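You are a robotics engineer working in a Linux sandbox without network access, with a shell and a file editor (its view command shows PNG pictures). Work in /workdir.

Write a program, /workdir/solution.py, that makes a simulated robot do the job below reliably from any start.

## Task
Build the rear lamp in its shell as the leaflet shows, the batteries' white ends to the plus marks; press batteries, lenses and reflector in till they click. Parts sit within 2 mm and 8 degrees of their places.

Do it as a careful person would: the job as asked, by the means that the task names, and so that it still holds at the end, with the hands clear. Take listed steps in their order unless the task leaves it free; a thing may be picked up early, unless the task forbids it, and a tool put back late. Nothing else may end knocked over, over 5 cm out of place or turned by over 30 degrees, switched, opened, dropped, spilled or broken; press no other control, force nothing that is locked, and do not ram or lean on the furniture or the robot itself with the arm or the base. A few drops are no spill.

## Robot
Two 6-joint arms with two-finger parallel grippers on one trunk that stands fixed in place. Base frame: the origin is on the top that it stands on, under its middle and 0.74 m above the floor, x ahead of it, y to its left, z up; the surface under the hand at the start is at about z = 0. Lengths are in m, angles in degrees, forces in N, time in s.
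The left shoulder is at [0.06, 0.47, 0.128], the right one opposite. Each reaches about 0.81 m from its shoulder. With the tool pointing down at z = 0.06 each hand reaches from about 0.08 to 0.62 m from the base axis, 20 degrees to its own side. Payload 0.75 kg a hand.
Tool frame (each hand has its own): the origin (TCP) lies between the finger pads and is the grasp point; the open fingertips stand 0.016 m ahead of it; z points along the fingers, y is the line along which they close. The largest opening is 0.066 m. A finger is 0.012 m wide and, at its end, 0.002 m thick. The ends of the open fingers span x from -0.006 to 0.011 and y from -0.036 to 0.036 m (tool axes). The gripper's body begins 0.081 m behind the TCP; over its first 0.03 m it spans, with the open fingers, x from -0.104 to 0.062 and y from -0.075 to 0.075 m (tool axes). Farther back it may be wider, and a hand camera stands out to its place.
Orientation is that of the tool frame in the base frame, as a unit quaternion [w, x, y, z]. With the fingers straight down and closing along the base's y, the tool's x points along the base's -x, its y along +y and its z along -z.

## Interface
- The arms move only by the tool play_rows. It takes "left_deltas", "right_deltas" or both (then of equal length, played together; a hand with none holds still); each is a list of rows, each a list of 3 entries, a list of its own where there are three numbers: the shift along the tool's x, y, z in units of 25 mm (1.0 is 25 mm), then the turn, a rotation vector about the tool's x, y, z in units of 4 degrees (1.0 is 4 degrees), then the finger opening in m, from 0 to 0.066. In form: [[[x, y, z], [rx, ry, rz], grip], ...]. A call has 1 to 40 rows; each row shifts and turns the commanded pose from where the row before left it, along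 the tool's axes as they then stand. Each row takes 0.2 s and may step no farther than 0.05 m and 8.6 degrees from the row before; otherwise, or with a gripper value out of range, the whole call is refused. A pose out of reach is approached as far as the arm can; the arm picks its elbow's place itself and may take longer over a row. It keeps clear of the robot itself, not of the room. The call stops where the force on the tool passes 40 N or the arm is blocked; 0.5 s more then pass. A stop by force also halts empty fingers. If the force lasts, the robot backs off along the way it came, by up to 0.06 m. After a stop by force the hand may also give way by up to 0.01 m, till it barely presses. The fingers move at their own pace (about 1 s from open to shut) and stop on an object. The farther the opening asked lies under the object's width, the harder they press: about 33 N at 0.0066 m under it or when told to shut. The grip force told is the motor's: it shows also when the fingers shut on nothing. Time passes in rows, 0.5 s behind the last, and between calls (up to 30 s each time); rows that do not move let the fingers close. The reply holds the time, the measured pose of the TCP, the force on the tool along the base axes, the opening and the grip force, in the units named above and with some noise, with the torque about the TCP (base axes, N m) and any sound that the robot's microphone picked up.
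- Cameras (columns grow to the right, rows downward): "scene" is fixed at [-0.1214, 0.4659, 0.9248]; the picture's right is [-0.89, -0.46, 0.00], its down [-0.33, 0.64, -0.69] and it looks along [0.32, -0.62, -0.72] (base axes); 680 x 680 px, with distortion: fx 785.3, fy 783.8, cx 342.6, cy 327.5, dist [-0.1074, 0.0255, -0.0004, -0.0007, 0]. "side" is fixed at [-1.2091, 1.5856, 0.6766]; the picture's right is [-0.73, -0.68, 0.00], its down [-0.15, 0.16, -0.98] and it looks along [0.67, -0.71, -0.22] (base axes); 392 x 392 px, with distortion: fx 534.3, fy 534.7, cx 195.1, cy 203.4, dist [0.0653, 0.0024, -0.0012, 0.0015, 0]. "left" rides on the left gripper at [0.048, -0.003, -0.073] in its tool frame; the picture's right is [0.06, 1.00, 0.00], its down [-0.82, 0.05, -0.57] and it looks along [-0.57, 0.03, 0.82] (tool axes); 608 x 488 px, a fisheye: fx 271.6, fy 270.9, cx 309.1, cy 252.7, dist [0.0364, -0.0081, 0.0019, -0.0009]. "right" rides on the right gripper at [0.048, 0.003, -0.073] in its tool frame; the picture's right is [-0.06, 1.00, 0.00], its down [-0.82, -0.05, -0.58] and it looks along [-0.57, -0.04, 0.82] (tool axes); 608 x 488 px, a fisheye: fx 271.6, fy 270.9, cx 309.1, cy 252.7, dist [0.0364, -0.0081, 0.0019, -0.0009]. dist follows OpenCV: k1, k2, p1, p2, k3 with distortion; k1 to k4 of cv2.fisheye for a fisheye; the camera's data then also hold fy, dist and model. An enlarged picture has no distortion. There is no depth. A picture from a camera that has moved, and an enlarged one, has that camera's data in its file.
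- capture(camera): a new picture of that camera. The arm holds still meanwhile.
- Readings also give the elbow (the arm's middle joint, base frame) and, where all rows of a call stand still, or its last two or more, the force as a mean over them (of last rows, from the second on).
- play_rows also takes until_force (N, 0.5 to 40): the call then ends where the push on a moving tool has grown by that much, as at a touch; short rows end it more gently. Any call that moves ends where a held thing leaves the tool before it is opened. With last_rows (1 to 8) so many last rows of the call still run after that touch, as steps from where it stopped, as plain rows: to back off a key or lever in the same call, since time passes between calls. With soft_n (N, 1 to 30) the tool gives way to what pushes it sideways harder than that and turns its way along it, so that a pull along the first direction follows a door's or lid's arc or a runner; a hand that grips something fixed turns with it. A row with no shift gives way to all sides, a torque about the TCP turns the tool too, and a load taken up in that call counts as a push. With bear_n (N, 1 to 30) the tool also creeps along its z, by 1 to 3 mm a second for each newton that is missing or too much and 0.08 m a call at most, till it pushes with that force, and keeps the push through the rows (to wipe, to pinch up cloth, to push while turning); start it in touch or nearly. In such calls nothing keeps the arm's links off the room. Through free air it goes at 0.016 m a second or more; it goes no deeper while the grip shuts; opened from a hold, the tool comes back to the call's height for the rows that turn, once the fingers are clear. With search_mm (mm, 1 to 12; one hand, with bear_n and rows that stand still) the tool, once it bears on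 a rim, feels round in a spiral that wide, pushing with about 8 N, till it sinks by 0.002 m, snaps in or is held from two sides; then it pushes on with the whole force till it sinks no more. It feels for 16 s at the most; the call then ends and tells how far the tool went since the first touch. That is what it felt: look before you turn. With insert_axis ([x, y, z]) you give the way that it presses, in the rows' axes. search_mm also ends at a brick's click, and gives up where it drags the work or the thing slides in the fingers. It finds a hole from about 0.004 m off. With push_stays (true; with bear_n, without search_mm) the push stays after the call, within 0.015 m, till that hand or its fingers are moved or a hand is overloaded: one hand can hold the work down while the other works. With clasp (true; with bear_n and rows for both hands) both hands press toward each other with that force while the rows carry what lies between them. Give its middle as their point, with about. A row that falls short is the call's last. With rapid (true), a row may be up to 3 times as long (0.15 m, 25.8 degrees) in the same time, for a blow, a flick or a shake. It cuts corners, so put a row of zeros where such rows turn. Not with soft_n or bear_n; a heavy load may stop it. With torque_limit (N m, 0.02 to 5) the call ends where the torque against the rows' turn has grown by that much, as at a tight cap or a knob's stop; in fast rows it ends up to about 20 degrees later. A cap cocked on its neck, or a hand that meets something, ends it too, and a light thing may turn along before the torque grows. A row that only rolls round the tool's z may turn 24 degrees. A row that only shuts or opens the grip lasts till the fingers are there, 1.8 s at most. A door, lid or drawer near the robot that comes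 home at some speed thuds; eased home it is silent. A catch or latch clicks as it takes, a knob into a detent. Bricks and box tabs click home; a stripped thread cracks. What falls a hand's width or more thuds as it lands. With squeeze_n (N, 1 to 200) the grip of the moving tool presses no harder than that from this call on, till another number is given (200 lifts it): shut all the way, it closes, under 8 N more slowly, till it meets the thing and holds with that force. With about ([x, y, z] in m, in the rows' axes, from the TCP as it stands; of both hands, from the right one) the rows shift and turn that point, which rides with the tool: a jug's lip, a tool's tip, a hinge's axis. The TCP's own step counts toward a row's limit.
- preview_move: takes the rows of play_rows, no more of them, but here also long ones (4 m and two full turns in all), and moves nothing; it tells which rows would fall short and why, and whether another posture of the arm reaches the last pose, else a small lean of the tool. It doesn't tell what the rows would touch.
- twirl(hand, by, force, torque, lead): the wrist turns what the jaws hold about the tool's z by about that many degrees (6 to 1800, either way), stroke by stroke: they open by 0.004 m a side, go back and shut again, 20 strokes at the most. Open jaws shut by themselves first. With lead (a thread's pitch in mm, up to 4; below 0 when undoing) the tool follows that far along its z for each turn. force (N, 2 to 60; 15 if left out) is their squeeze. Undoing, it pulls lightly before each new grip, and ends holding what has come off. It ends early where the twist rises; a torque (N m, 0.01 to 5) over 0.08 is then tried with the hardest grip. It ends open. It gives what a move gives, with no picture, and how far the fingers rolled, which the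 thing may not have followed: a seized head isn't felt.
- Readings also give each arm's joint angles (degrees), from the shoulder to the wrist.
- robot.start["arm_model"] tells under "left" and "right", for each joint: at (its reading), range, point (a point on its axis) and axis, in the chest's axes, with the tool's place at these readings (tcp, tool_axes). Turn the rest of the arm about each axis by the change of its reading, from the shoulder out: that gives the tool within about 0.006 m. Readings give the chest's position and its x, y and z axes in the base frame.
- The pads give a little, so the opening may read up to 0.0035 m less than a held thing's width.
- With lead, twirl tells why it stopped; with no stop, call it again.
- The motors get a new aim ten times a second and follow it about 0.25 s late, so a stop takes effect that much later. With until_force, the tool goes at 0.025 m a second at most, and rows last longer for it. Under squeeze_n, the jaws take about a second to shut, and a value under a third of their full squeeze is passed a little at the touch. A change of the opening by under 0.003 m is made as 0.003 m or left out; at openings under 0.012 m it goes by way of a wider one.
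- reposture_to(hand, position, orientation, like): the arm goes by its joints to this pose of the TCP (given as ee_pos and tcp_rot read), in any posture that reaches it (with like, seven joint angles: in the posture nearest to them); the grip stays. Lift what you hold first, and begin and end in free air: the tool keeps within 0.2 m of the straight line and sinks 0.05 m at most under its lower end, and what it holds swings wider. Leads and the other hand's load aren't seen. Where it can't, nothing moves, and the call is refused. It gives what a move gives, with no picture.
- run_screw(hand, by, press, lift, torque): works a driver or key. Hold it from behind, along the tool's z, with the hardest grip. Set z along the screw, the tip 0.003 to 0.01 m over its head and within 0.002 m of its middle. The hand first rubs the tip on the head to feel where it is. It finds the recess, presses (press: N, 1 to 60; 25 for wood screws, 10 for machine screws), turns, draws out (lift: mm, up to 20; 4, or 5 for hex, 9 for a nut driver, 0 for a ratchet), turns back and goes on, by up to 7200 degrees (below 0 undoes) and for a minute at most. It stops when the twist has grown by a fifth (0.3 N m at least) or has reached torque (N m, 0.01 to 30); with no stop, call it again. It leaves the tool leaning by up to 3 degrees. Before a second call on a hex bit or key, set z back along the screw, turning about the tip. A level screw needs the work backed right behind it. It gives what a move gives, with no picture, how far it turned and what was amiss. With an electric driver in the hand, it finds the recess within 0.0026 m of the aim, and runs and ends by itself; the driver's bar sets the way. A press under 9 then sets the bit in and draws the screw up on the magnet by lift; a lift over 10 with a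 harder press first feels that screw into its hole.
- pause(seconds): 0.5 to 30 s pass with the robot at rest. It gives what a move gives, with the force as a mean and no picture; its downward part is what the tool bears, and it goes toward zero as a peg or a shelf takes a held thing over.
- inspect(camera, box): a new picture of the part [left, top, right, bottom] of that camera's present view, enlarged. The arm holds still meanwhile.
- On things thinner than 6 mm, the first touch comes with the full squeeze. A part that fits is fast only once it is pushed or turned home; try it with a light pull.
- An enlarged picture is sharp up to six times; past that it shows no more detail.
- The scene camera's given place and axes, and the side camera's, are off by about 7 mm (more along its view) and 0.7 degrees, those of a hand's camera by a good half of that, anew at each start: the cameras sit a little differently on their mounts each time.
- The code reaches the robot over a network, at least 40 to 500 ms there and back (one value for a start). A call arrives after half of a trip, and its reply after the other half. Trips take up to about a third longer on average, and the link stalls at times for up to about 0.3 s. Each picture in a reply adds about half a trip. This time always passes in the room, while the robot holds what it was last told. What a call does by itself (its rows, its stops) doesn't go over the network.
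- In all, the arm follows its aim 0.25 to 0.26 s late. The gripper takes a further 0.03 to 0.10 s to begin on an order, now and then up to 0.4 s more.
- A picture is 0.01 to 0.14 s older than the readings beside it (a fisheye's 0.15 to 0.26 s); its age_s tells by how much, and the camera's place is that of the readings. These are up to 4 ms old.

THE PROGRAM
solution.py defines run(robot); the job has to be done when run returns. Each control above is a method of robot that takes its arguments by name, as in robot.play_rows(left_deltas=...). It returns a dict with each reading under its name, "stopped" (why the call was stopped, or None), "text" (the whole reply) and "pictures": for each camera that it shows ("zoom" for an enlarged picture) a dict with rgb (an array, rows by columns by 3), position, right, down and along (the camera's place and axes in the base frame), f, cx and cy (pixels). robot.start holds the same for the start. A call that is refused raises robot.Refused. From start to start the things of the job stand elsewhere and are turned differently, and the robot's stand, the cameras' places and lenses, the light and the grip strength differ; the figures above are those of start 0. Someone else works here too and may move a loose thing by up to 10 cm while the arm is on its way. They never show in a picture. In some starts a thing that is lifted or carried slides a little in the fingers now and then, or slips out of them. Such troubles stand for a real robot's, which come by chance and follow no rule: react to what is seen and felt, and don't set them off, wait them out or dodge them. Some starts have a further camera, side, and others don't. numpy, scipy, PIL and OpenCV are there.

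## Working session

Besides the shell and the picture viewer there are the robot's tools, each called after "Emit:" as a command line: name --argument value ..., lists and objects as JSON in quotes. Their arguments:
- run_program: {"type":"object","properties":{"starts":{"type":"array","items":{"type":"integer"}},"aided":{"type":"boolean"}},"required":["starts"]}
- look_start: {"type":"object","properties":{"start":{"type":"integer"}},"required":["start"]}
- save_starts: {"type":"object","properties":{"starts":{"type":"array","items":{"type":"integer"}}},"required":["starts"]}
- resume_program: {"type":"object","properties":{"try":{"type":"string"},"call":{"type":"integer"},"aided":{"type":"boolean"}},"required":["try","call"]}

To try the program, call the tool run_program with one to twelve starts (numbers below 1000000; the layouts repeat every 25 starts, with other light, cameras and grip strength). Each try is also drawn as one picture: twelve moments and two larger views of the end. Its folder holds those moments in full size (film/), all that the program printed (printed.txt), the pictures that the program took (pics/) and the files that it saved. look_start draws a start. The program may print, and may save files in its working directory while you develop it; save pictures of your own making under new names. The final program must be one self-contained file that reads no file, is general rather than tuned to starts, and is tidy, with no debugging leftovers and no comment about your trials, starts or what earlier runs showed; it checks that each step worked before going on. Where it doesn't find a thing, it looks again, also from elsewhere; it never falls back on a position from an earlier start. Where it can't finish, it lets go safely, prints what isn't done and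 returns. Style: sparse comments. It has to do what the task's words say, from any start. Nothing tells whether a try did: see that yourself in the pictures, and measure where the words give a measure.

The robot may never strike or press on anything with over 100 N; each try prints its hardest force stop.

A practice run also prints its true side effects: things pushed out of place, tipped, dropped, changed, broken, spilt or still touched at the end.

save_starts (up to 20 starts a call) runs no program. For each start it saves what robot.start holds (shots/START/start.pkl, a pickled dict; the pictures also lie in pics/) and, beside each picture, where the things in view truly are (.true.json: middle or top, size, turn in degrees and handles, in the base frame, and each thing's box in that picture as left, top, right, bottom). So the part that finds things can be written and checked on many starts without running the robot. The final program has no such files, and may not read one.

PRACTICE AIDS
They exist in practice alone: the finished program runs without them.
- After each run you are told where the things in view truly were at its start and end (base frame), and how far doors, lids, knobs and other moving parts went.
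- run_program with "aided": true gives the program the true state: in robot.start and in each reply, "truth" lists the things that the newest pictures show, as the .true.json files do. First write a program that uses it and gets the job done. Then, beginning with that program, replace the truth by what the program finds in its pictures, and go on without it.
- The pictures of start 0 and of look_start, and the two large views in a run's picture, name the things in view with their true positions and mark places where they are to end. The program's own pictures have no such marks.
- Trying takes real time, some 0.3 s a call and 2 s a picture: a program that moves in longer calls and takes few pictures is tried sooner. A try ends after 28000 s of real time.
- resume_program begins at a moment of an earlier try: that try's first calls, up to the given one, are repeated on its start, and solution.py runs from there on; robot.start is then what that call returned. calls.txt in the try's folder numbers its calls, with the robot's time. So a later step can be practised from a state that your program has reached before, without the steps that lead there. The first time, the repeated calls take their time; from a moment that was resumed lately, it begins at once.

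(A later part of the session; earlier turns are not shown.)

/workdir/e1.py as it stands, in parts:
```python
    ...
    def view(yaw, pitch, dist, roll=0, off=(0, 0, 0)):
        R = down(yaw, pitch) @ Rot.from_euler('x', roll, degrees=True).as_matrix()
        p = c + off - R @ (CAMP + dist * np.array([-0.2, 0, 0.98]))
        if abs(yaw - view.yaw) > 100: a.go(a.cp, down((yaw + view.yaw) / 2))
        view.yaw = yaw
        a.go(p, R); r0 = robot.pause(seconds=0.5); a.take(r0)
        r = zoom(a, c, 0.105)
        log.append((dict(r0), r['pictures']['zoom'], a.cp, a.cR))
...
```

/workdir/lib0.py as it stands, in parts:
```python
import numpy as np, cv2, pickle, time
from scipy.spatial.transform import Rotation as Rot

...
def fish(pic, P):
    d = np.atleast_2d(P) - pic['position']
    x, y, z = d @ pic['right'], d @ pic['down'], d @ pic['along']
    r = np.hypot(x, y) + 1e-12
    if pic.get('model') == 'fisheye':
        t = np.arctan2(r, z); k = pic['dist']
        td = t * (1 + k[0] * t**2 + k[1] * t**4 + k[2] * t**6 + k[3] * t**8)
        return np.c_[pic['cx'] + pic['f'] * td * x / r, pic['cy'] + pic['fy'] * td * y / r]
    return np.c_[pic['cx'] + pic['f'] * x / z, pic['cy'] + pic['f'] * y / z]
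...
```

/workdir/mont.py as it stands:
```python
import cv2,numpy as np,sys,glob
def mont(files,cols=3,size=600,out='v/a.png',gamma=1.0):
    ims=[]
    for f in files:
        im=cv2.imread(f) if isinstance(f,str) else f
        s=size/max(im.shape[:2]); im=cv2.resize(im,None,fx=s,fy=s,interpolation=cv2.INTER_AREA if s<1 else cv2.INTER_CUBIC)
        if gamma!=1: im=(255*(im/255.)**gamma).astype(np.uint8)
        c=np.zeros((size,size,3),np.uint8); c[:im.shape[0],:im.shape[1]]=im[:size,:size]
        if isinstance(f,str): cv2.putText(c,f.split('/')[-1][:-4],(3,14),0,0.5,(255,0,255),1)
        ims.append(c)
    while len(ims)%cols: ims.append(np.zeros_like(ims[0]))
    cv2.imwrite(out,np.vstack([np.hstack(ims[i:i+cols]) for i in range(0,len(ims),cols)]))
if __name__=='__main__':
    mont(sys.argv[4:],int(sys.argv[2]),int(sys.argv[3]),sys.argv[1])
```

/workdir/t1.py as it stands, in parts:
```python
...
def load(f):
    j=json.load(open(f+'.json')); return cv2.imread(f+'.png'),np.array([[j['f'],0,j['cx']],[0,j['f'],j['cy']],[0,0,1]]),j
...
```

View /workdir/v/a.png

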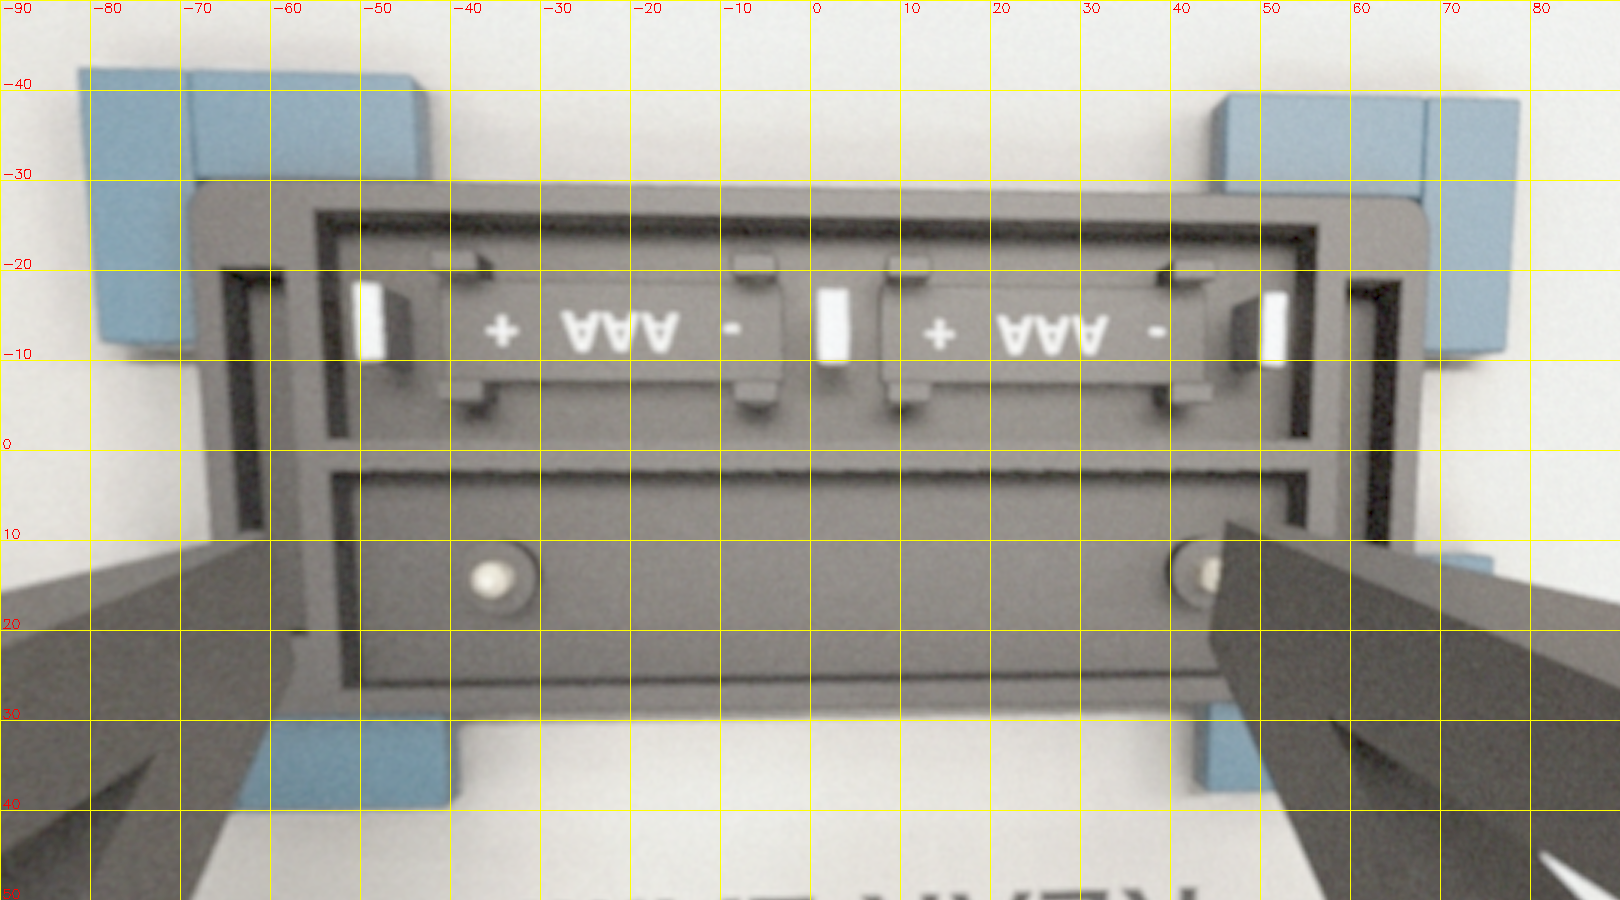

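```bash
cd /workdir; mkdir -p src; cat > src/a_geom.py <<'EOF'
"""Builds the rear lamp with the right arm, guided by its hand camera. Lengths are in mm."""
import cv2
import numpy as np
from scipy import ndimage
from scipy.spatial.transform import Rotation

X, Y, Z = np.eye(3)
norm = np.linalg.norm


# ---------------------------------------------------------------- poses

def unit(v):
    return v / (norm(v, axis=-1, keepdims=True) + 1e-12)


def turn(axis, degrees):
    return Rotation.from_rotvec(np.radians(degrees) * np.asarray(axis, float)).as_matrix()


def rotvec(R):
    return np.degrees(Rotation.from_matrix(R).as_rotvec())


def pose(p=(0, 0, 0), R=np.eye(3)):
    T = np.eye(4)
    T[:3, :3], T[:3, 3] = R, p
    return T


def inv(T):
    return pose(-T[:3, :3].T @ T[:3, 3], T[:3, :3].T)


def carry(T, points):
    return np.asarray(points, float) @ T[:3, :3].T + T[:3, 3]


def twist(d):
    return pose(d[:3], turn(d[3:], 1))


def untwist(T):
    return np.r_[T[:3, 3], rotvec(T[:3, :3])]


def shifted(T, d):
    return pose(T[:3, 3] + d, T[:3, :3])


def hand_down(yaw, pitch=0.0):
    """Fingers down; a positive pitch lowers the hand camera, a negative one the bracket opposite."""
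    return turn(Z, yaw) @ np.diag([-1.0, 1, -1]) @ turn(Y, -pitch)


def heading(v):
    return np.degrees(np.arctan2(v[1], v[0]))


def angle(a, b):
    return np.degrees(np.arccos(np.clip(unit(a) @ unit(b), -1, 1)))


def swing(a, b):
    """The least rotation that takes direction a to direction b."""
    return turn(unit(np.cross(a, b)), angle(a, b))


def wrap(degrees):
    return (degrees + 180) % 360 - 180
EOF
cat > src/b_fit.py <<'EOF'


# ---------------------------------------------------------------- edge models and their fit to a picture

class Shape:
    """Edges to look for in a picture, and convex solids that hide edges."""

    def __init__(self, step):
        self.step, self.parts, self.rounds, self.solids = step, [], [], []

    def line(self, a, b, weight=1.0):
        a, b = np.array(a, float), np.array(b, float)
        n = max(1, round(norm(b - a) / self.step))
        self.parts.append(np.c_[a + np.outer((np.arange(n) + 0.5) / n, b - a), np.tile(unit(b - a), (n, 1)), [weight] * n])

    def loop(self, corners, weight=1.0):
        for a, b in zip(corners, np.roll(corners, -1, 0)):
            self.line(a, b, weight)

    def rect(self, x0, x1, y0, y1, z, weight=1.0):
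        self.loop([(x0, y0, z), (x1, y0, z), (x1, y1, z), (x0, y1, z)], weight)

    def circle(self, centre, r, weight=1.0, start=0, span=360):
        n = max(round(span / 30), round(np.radians(span) * r / self.step))
        t = np.radians(start + span * (np.arange(n) + 0.5) / n)
        out = np.c_[np.cos(t), np.sin(t), 0 * t]
        self.parts.append(np.c_[centre + r * out, np.cross(Z, out), [weight] * n])

    def hull(self, corners):
        planes = np.unique(ConvexHull(corners).equations.round(6), axis=0)
        self.solids.append(planes)

    def block(self, x0, x1, y0, y1, z0, z1):
        (x0, x1), (y0, y1) = sorted((x0, x1)), sorted((y0, y1))
        self.solids.append(np.c_[np.r_[np.eye(3), -np.eye(3)], [-x1, -y1, -z1, x0, y0, z0]])

    def box(self, x0, x1, y0, y1, z0, z1, top=1.0, sides=1.0, foot=1.0):
        self.block(x0, x1, y0, y1, z0, z1)
        self.rect(x0, x1, y0, y1, z1, top)
        self.rect(x0, x1, y0, y1, z0, foot)
        for x in (x0, x1):
            for y in (y0, y1):
                self.line((x, y, z0), (x, y, z1), sides)

    def cylinder(self, x, y, r, z0, z1, weight=1.0):
        self.rounds.append((x, y, r, z0, z1, weight))
        t = np.radians(np.arange(0, 360, 18))
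        k = r * np.cos(np.radians(9))
        side = np.c_[np.cos(t), np.sin(t), 0 * t, -k - x * np.cos(t) - y * np.sin(t)]
        self.solids.append(np.r_[side, [(0, 0, 1, -z1), (0, 0, -1, z0)]])

    def edges(self, eye):
        """Rows of point, tangent and weight, with the outlines of round bodies as seen from eye."""
        rims = Shape(self.step)
        for x, y, r, z0, z1, weight in self.rounds:
            far = np.hypot(eye[0] - x, eye[1] - y)
            if far > r:
                for t in np.arctan2(eye[1] - y, eye[0] - x) + np.array([1, -1]) * np.arccos(r / far):
                    rims.line((x + r * np.cos(t), y + r * np.sin(t), z0), (x + r * np.cos(t), y + r * np.sin(t), z1), weight)
        rows = np.concatenate(self.parts + rims.parts)
        return rows[rows[:, 6] != 0]

    def hides(self, points, eye, grow=-0.04):
        hidden = np.zeros(len(points), bool)
        for planes in self.solids:
            here = points @ planes[:, :3].T + planes[:, 3] - grow
            rate = (planes[:, :3] @ eye + planes[:, 3] - grow) - here
            cross = -here / np.where(abs(rate) < 1e-9, 1e-9, rate)
            enter = np.where(rate < 0, cross, 0).max(1)
            leave = np.where(rate >= 0, cross, 1).min(1)
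            hidden |= np.maximum(enter, 0) < np.minimum(leave, 1)
        return hidden


class View:
    """An enlarged picture. camera is the pose that it was taken from, as well as that is known."""

    def __init__(self, picture, camera=None):
        self.rgb, self.f = picture['rgb'], float(picture['f'])
        self.centre = np.array([picture['cx'], picture['cy']], float)
        self.camera = camera
        level = np.log(self.rgb.astype(np.float32) + 25)
        level = cv2.GaussianBlur(level, (0, 0), 1.0)
        self.slopes = [cv2.Sobel(level, cv2.CV_32F, *d, scale=1 / 8) for d in ((1, 0), (0, 1))]

    def pixels(self, points):
        return self.centre + self.f * points[..., :2] / np.maximum(points[..., 2:], 1e-3)

    def inside(self, uv, margin=3):
        return np.all((uv > margin) & (uv < np.array(self.rgb.shape[1::-1]) - 1 - margin), axis=-1)

    def across(self, uv, normal, reach):
        """Edge strength along each normal, from -reach to reach pixels."""
        steps = np.arange(-reach, reach + 1)
        along = normal[:, ::-1] * [1, -1]
        gx = gy = 0
        for side in (-1.5, 0, 1.5):
            at = ((uv + side * along)[:, None] + steps[:, None] * normal[:, None]).astype(np.float32)
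            gx, gy = (total + cv2.remap(s, at[..., 0], at[..., 1], cv2.INTER_LINEAR) / 3
                      for total, s in zip((gx, gy), self.slopes))
        nx, ny = normal.T[..., None, None]
        return norm(gx * nx + gy * ny, axis=2), norm(gx * ny - gy * nx, axis=2)


def visible_edges(shape, T, view, covers):
    """The edges of a shape at T (camera frame) that are in the picture, and how each moves across with T."""
    eye = inv(T)[:3, 3]
    rows = shape.edges(eye)
    points = carry(T, rows[:, :3])
    keep = (points[:, 2] > 5) & view.inside(view.pixels(points))
    rows, points = rows[keep], points[keep]
    keep = ~shape.hides(rows[:, :3], eye)
    for cover, where, grow in covers:
        back = inv(where)
        keep &= ~cover.hides(carry(back, points), back[:3, 3], grow)
    rows, points = rows[keep], points[keep]
    uv = view.pixels(points)
    tangent = view.pixels(points + 0.1 * rows[:, 3:6] @ T[:3, :3].T) - uv
    normal = unit(tangent)[:, ::-1] * [1, -1]
    weight = rows[:, 6] * np.minimum(1, norm(tangent, axis=1) * points[:, 2] / (0.1 * view.f))
    pull = np.c_[normal * view.f, -(normal * (uv - view.centre)).sum(1)] / points[:, 2:] @ T[:3, :3]
    return uv, normal, weight, np.c_[pull, np.radians(np.cross(rows[:, :3], pull))]


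def edge_peaks(view, uv, normal, reach):
    """The place and the merit of the edges that cross each normal."""
    g, askew = view.across(uv, normal, reach + 1)
    before, mid, after = g[:, :-2], g[:, 1:-1], g[:, 2:]
    clean = np.maximum(mid - 0.7 * askew[:, 1:-1] - 0.004, 0)
    merit = np.where((mid > before) & (mid >= after), clean / (clean + 0.025), 0)
    place = np.arange(-reach, reach + 1) + np.clip(0.5 * (before - after) / np.minimum(before - 2 * mid + after, -1e-9), -1, 1)
    best = np.argsort(-merit, axis=1)[:, :max(3, reach // 3)]
    return np.take_along_axis(place, best, 1), np.take_along_axis(merit, best, 1)


def settle(place, merit, weight, J, d, pull, centre, widths):
    """Anneals the pose steps d (one a row) onto the edge peaks; pull and centre are the prior."""
    for width in widths:
        gap = place - (d @ J.T)[..., None]
        like = merit * np.exp(-0.5 * (gap / width) ** 2)
        share = like / (like.sum(2, keepdims=True) + 0.15)
        w = share.sum(2) * weight / width ** 2
        H = np.einsum('kn,ni,nj->kij', w, J, J, optimize=True) + np.diag(pull)
        push = ((share * gap).sum(2) * weight / width ** 2) @ J + pull * (centre - d)
        d = d + np.linalg.solve(H, push[..., None])[..., 0]
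    gap = place - (d @ J.T)[..., None]
    return d, (merit * np.exp(-0.5 * (gap / widths[-1]) ** 2)).max(2) @ weight, H


class Fit:
    def __init__(self, T, score=0.0, count=0, spread=np.full(6, np.inf)):
        self.T, self.score, self.count, self.spread = T, score, count, spread


def fit(shape, view, guess, doubt, covers=(), tries=1500):
    """The pose of a shape in the camera's frame. doubt is the guess's spread in the shape's axes (mm, degrees)."""
    doubt = np.asarray(doubt, float)
    pull, T, rng = 4 / doubt ** 2, guess, np.random.default_rng(0)
    for stage in range(3):
        uv, normal, weight, J = visible_edges(shape, T, view, covers)
        if len(uv) < 12:
            return Fit(guess)
        centre = untwist(inv(T) @ guess)
        if stage == 0:
            reach = int(np.clip(2.5 * np.percentile(norm(J * doubt, axis=1), 75), 6, 70))
            place, merit = edge_peaks(view, uv, normal, reach)
            blur = max(1.5, reach / 14)
            table = (merit[..., None] * np.exp(-0.5 * ((np.arange(-reach - 1, reach + 2) - place[..., None]) / blur) ** 2)).max(1)
            table[:, [0, -1]] = 0
            d = rng.normal(size=(tries, 6)) * doubt * rng.uniform(0.2, 1.2, (tries, 1))
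            for spread in (0.3, 0.12, 0):
                at = np.clip(np.rint(d @ J.T).astype(int) + reach + 1, 0, 2 * reach + 2)
                d = d[np.argsort(-(table[np.arange(len(J)), at] @ weight))[:30]]
                if spread:
                    d = np.r_[d, np.repeat(d, tries // 60, 0) + rng.normal(size=(30 * (tries // 60), 6)) * doubt * spread]
            d, widths = d[::3], np.geomspace(1.3 * blur, 1.2, 7)
        else:
            place, merit = edge_peaks(view, uv, normal, 6)
            d, widths = np.zeros((1, 6)), (1.6, 1.2, 1.0, 0.9, 0.9)
        d, score, H = settle(place, merit, weight, J, d, pull, centre, widths)
        best = np.argmax(score - 0.25 * ((d - centre) ** 2 * pull).sum(1))
        T = T @ twist(d[best])
    return Fit(T, score[best] / weight.sum(), len(uv), np.sqrt(np.diag(np.linalg.inv(H[best]))))
EOF
sed -i 's/^from scipy.spatial.transform import Rotation/from scipy.spatial import ConvexHull\nfrom scipy.spatial.transform import Rotation/' src/a_geom.py
cat > dev.py <<'EOF'
import pickle, json, glob, time, sys
exec(open('/workdir/src/a_geom.py').read()); exec(open('/workdir/src/b_fit.py').read())
from mont import mont
np.set_printoptions(precision=2, suppress=True, linewidth=170)
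def campose(pic): return pose(np.array(pic['position'])*1000, Rotation.from_matrix(np.array([pic['right'],pic['down'],pic['along']]).T).as_matrix())
def loadpic(f):
    j=json.load(open(f[:-4]+'.json')); j['rgb']=cv2.imread(f)[...,::-1].copy(); return j
def overlay(view, items, scale=2, gamma=0.6, covers=()):
    im=(255*(view.rgb[...,::-1]/255.)**gamma).astype(np.uint8)
    im=cv2.resize(im,None,fx=scale,fy=scale,interpolation=cv2.INTER_CUBIC)
    for k,it in enumerate(items):
        uv,n,w,J=visible_edges(it[0],it[1],view,it[2] if len(it)>2 else covers)
        for p in uv: cv2.circle(im,tuple(np.rint(((p+0.5)*scale-0.5)*16).astype(int)),int(16*1.1),[(0,255,255),(255,0,255),(255,255,0),(0,255,0)][k%4],-1,cv2.LINE_AA,4)
    return im
def refine(make, par, free, views, Ts, doubt, covers=None, iters=6, width=1.2, verbose=True):
    """bundle adjustment of shape parameters and poses"""
    par=dict(par); Ts=list(Ts)
    for it in range(iters):
        sh=make(par); k=len(free); A=np.eye(k)*0.5; b=np.zeros(k); sc=[]
        pert=[make({**par,n:par[n]+0.002}) for n in free]
        for i,v in enumerate(views):
            cov=covers[i] if covers else ()
            f=fit(sh,v,Ts[i],doubt,cov,tries=120); Ts[i]=T=f.T; sc.append(f.score)
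            eye=inv(T)[:3,3]; rows=sh.edges(eye); uv,n,w,J=visible_edges(sh,T,v,cov)
            if len(uv)<12: continue
            alluv=v.pixels(carry(T,rows[:,:3]))
            from scipy.spatial import cKDTree
            idx=cKDTree(alluv).query(uv)[1]
            Jp=[]
            for s in pert:
                r2=s.edges(eye)
                Jp.append(((v.pixels(carry(T,r2[idx,:3]))-uv)*n).sum(1)/0.002 if len(r2)==len(rows) else np.zeros(len(uv)))
            Jp=np.array(Jp).T
            place,merit=edge_peaks(v,uv,n,9)
            wd=max(width,3.0-0.6*it)
            like=merit*np.exp(-0.5*(place/wd)**2); share=like/(like.sum(1,keepdims=True)+0.15)
            ww=share.sum(1)*w; r=(share*place).sum(1)*w
            Hpp=J.T@(J*ww[:,None])+np.diag(1/np.array(doubt,float)**2)*0.2; Hpq=J.T@(Jp*ww[:,None])
            A+=Jp.T@(Jp*ww[:,None])-Hpq.T@np.linalg.solve(Hpp,Hpq); b+=Jp.T@r-Hpq.T@np.linalg.solve(Hpp,J.T@r)
        d=np.linalg.solve(A,b)
        for n_,x in zip(free,d): par[n_]+=x
        if verbose: print(it,'score',np.mean(sc).round(3),'step',abs(d).max().round(3))
    sd=np.sqrt(np.diag(np.linalg.inv(A)))
    print(', '.join(f'{n}={par[n]:.2f}({s:.2f})' for n,s in zip(free,sd)))
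    return par,Ts
EOF
cat > t2.py <<'EOF'
exec(open('dev.py').read())
par=dict(H=8,W=29,L=68,r=4,px0=1.6,px1=26.2,py=54.8,sy0=58,sy1=64.6,sx=19.8,fl=2,bh=6,bx=41,by=80.5,bx0=29.3,by0=68.4,bi=43.5,bj=11,cx=-14,cw=4,cy=48,ct=2.4,ch=15,cm=1.5,pa=-36,pb=42,pr=3.5,ph=6,pX=14)
def make(p):
    globals().update({'_'+k:v for k,v in p.items()})
    s=Shape(2.5)
    for i in (-1,1):
        s.line((i*_W,-_L+_r,_H),(i*_W,_L-_r,_H)); s.line((-_W+_r,i*_L,_H),(_W-_r,i*_L,_H))
        s.line((i*_W,-_bi,0),(i*_W,_bi,0)); s.line((-_bj,i*_L,0),(_bj,i*_L,0))
        s.rect(i*_px0,i*_px1,-_py,_py,_H); s.rect(-_sx,_sx,i*_sy0,i*_sy1,_H)
        s.rect(i*_px0,i*_px1,-_py,_py,_fl,0.3)
        s.block(i*_px1,i*_W,-_L+2,_L-2,0,_H); s.block(-_W+2,_W-2,i*_sy1,i*_L,0,_H); s.block(-_W,_W,i*_py,i*_sy0,0,_H)
        for j in (-1,1):
            s.circle((i*(_W-_r),j*(_L-_r),_H),_r,1,{(1,1):0,(-1,1):90,(-1,-1):180,(1,-1):270}[i,j],90)
            c=[(_bx0,_bi),(_bx,_bi),(_bx,_by),(_bj,_by),(_bj,_by0)]
            c=[(i*x,j*y) for x,y in c]
            for a,b in zip(c,c[1:]):
                s.line((*a,_bh),(*b,_bh)); s.line((*a,0),(*b,0),0.5)
            for a in c: s.line((*a,0),(*a,_bh),0.5)
            s.block(i*_bx0,i*_bx,j*_bi,j*_by,0,_bh); s.block(i*_bj,i*_bx,j*_by0,j*_by,0,_bh)
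        s.box(_cx-_cw,_cx+_cw,i*_cy-_ct/2,i*_cy+_ct/2,_fl,_ch,1,0,0)
    s.box(_cx-_cw,_cx+_cw,-_cm,_cm,_fl,_ch,1,0,0)
    s.block(-_px0,_px0,-_py,_py,0,_H); s.block(-_W,_W,-_L+2,_L-2,0,_fl)
    for y in (_pa,_pb): s.circle((_pX,y,_ph),_pr,0.5)
    return s
if __name__=='__main__':
    st,log=pickle.load(open('runs/004_start0/shellviews.pkl','rb'))
    W=pose((330,-210,4))
    sh=make(par); ims=[]
    for i in (8,9,10,16,17,25):
        pic=log[i][1]; v=View(pic); g=inv(campose(pic))@W
        t=time.time(); f=fit(sh,v,g,(7,7,5,3,3,3),tries=3000); print(f.score,f.count,untwist(inv(g)@f.T),time.time()-t)
        ims.append(overlay(v,[(sh,f.T)],1))
    mont(ims,3,608)
EOF
python3 t2.py
```

```text
0.5435981288088726 809 [-5.63 -0.71  1.1   2.71  1.81  0.12] 0.08066344261169434
0.5206399360076178 875 [-3.13  3.88  8.8   1.91 -1.15  0.14] 0.07450413703918457
0.523594144443154 859 [-7.63 -1.12  0.34  0.69  3.83  0.34] 0.06414222717285156
0.5688792527758054 856 [-2.81 -5.46  1.95 -0.04  0.64  0.25] 0.06575989723205566
0.6089480083715325 807 [-4.   -4.66  4.21 -0.39  1.55  0.36] 0.06726598739624023
0.59062577211172 875 [ 1.93 -6.96  3.13 -0.57  3.21 -0.22] 0.0656595230102539
```

View /workdir/v/a.png

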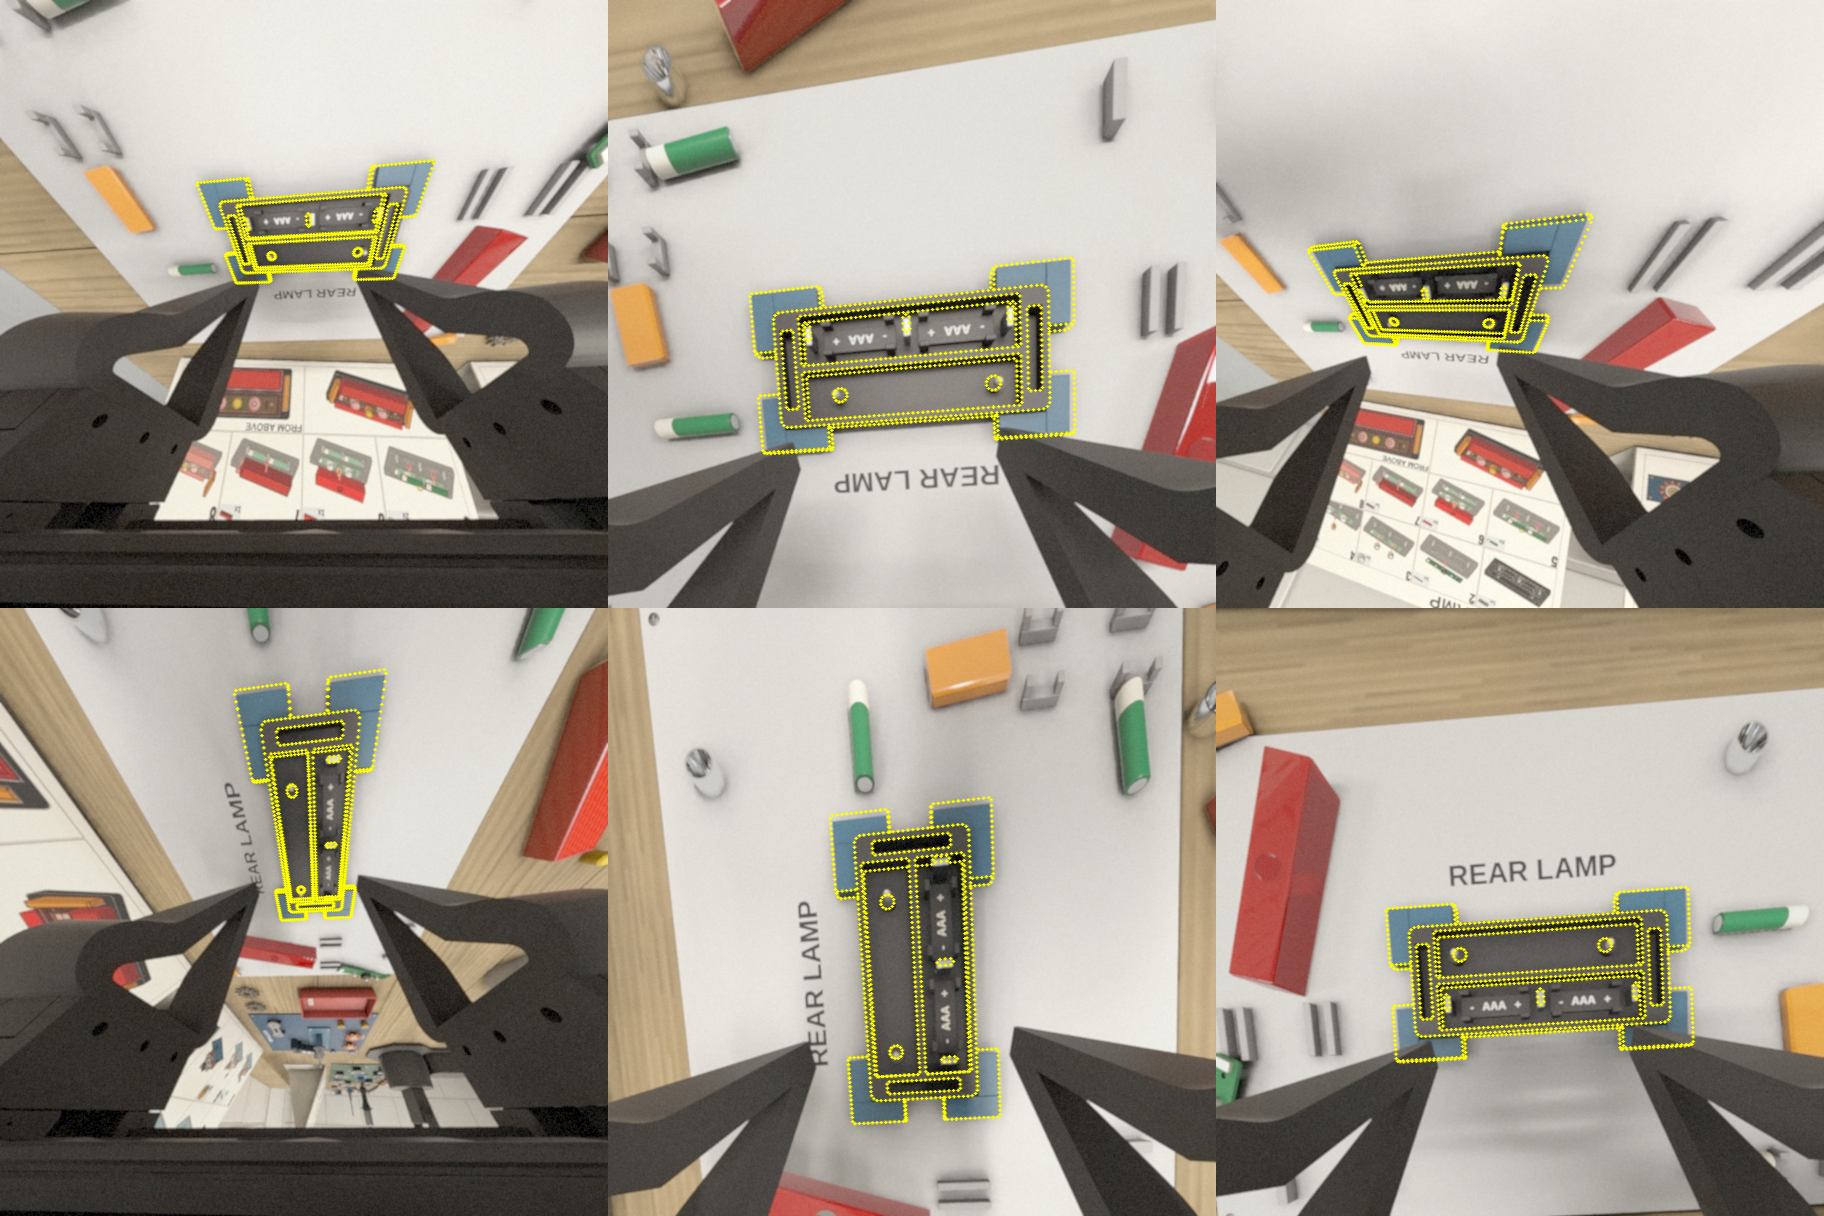

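```bash
cd /workdir; cat > t3.py <<'EOF'
exec(open('t2.py').read().split("if __name__")[0])
par.update(bx=40,by=79)
W=pose((330,-210,4)); views=[];Ts=[]
pics=[loadpic(f'runs/003_start0/pics/{n}_zoom.png') for n in ('081','085','090','095')]+[loadpic(f'runs/002_start0/pics/{n}_zoom.png') for n in ('014','017')]
for s in (0,2):
    st,log=pickle.load(open(f'runs/004_start{s}/shellviews.pkl','rb'))
    pics+=[l[1] for i,l in enumerate(log) if i%4 in (1,3)]
sh=make(par)
for pic in pics:
    v=View(pic); f=fit(sh,v,inv(campose(pic))@W,(7,7,5,3,3,3),tries=3000); views.append(v); Ts.append(f.T)
free=[k for k in par if k not in ('L',)]
par,Ts=refine(make,par,free,views,Ts,(.5,.5,.5,.3,.3,.3),iters=12)
pickle.dump(par,open('shellpar.pkl','wb'))
sh=make(par)
mont([overlay(views[i],[(sh,Ts[i])],2) for i in (0,1,2,5)],2,900)
EOF
time python3 t3.py; python3 - <<'EOF'
import json,numpy as np
j=json.load(open('/workdir/runs/002_start0/pics/004_right.json'))
def unfish(u):
    x=(u[0]-j['cx'])/j['f']; y=(u[1]-j['cy'])/j['fy']; td=np.hypot(x,y); t=td; k=j['dist']
    for i in range(20): t=td/(1+k[0]*t**2+k[1]*t**4+k[2]*t**6+k[3]*t**8)
    return np.array([x,y])*np.tan(t)/td
import cv2
for n,b in zip((5,6,7,8,9,10,14,17,18,19),([150, 150, 310, 310], [300, 150, 460, 310], [150, 280, 310, 440], [300, 280, 460, 440], [150, 60, 310, 220], [300, 60, 460, 220],[180, 60, 440, 320],[160, 60, 460, 320],[180, 80, 310, 210],[300, 80, 430, 210])):
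    z=json.load(open(f'/workdir/runs/002_start0/pics/{n:03d}_zoom.json')); h,w=cv2.imread(f'/workdir/runs/002_start0/pics/{n:03d}_zoom.png').shape[:2]
    print(b,(w,h),z['f'],np.round([-z['cx']/z['f'],-z['cy']/z['f'],(w-z['cx'])/z['f'],(h-z['cy'])/z['f']],3),[unfish(u).round(3) for u in ((b[0],b[1]),(b[2],b[1]),(b[0],b[3]),(b[2],b[3]))])
EOF
```

```text
0 score 0.589 step 1.249
1 score 0.64 step 0.667
2 score 0.666 step 0.532
3 score 0.686 step 0.805
4 score 0.7 step 0.54
5 score 0.704 step 0.216
6 score 0.706 step 0.1
7 score 0.706 step 0.048
8 score 0.706 step 0.038
9 score 0.706 step 0.035
10 score 0.706 step 0.041
11 score 0.706 step 0.035
H=10.04(0.06), W=28.96(0.01), r=4.04(0.08), px0=1.59(0.01), px1=25.90(0.01), py=54.98(0.02), sy0=58.21(0.02), sy1=64.96(0.02), sx=19.82(0.02), fl=2.33(0.08), bh=5.92(0.06), bx=40.91(0.01), by=79.98(0.02), bx0=28.86(1.41), by0=68.58(0.34), bi=45.10(0.02), bj=12.04(0.02), cx=-13.74(0.03), cw=4.10(0.03), cy=48.71(0.03), ct=2.99(0.05), ch=14.05(0.09), cm=1.82(0.03), pa=-37.06(0.06), pb=42.74(0.06), pr=3.33(0.03), ph=7.97(0.14), pX=13.66(0.04)
[150, 150, 310, 310] (608, 608) 878.2 [-0.689 -0.449  0.003  0.243] [array([-0.689, -0.446]), array([ 0.003, -0.396]), array([-0.664,  0.24 ]), array([0.003, 0.214])]
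[300, 150, 460, 310] (608, 608) 893.7 [-0.035 -0.441  0.645  0.239] [array([-0.035, -0.396]), array([ 0.645, -0.44 ]), array([-0.034,  0.214]), array([0.623, 0.237])]
[150, 280, 310, 440] (608, 608) 731.6 [-0.808  0.101  0.023  0.932] [array([-0.656,  0.113]), array([0.003, 0.101]), array([-0.79 ,  0.932]), array([0.004, 0.81 ])]
[300, 280, 460, 440] (608, 608) 744.5 [-0.059  0.101  0.758  0.918] [array([-0.034,  0.101]), array([0.615, 0.112]), array([-0.039,  0.811]), array([0.738, 0.918])]
[150, 60, 310, 220] (608, 608) 714.9 [-0.823 -0.971  0.027 -0.121] [array([-0.8  , -0.971]), array([ 0.004, -0.842]), array([-0.657, -0.135]), array([ 0.003, -0.121])]
[300, 60, 460, 220] (608, 608) 728.0 [-0.064 -0.956  0.771 -0.121] [array([-0.04 , -0.843]), array([ 0.747, -0.956]), array([-0.034, -0.121]), array([ 0.616, -0.134])]
[180, 60, 440, 320] (608, 608) 489.0 [-0.616 -0.947  0.627  0.296] [array([-0.616, -0.922]), array([ 0.627, -0.925]), array([-0.521,  0.272]), array([0.529, 0.273])]
[160, 60, 460, 320] (608, 608) 410.1 [-0.735 -1.079  0.747  0.404] [array([-0.736, -0.953]), array([ 0.747, -0.956]), array([-0.617,  0.279]), array([0.626, 0.28 ])]
[180, 80, 310, 210] (608, 608) 958.8 [-0.611 -0.793  0.023 -0.159] [array([-0.591, -0.793]), array([ 0.004, -0.728]), array([-0.514, -0.171]), array([ 0.003, -0.159])]
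[300, 80, 430, 210] (608, 608) 972.3 [-0.058 -0.784  0.568 -0.159] [array([-0.038, -0.728]), array([ 0.548, -0.784]), array([-0.034, -0.159]), array([ 0.477, -0.169])]
real	0m18.101s
user	0m35.075s
sys	0m0.454s
```

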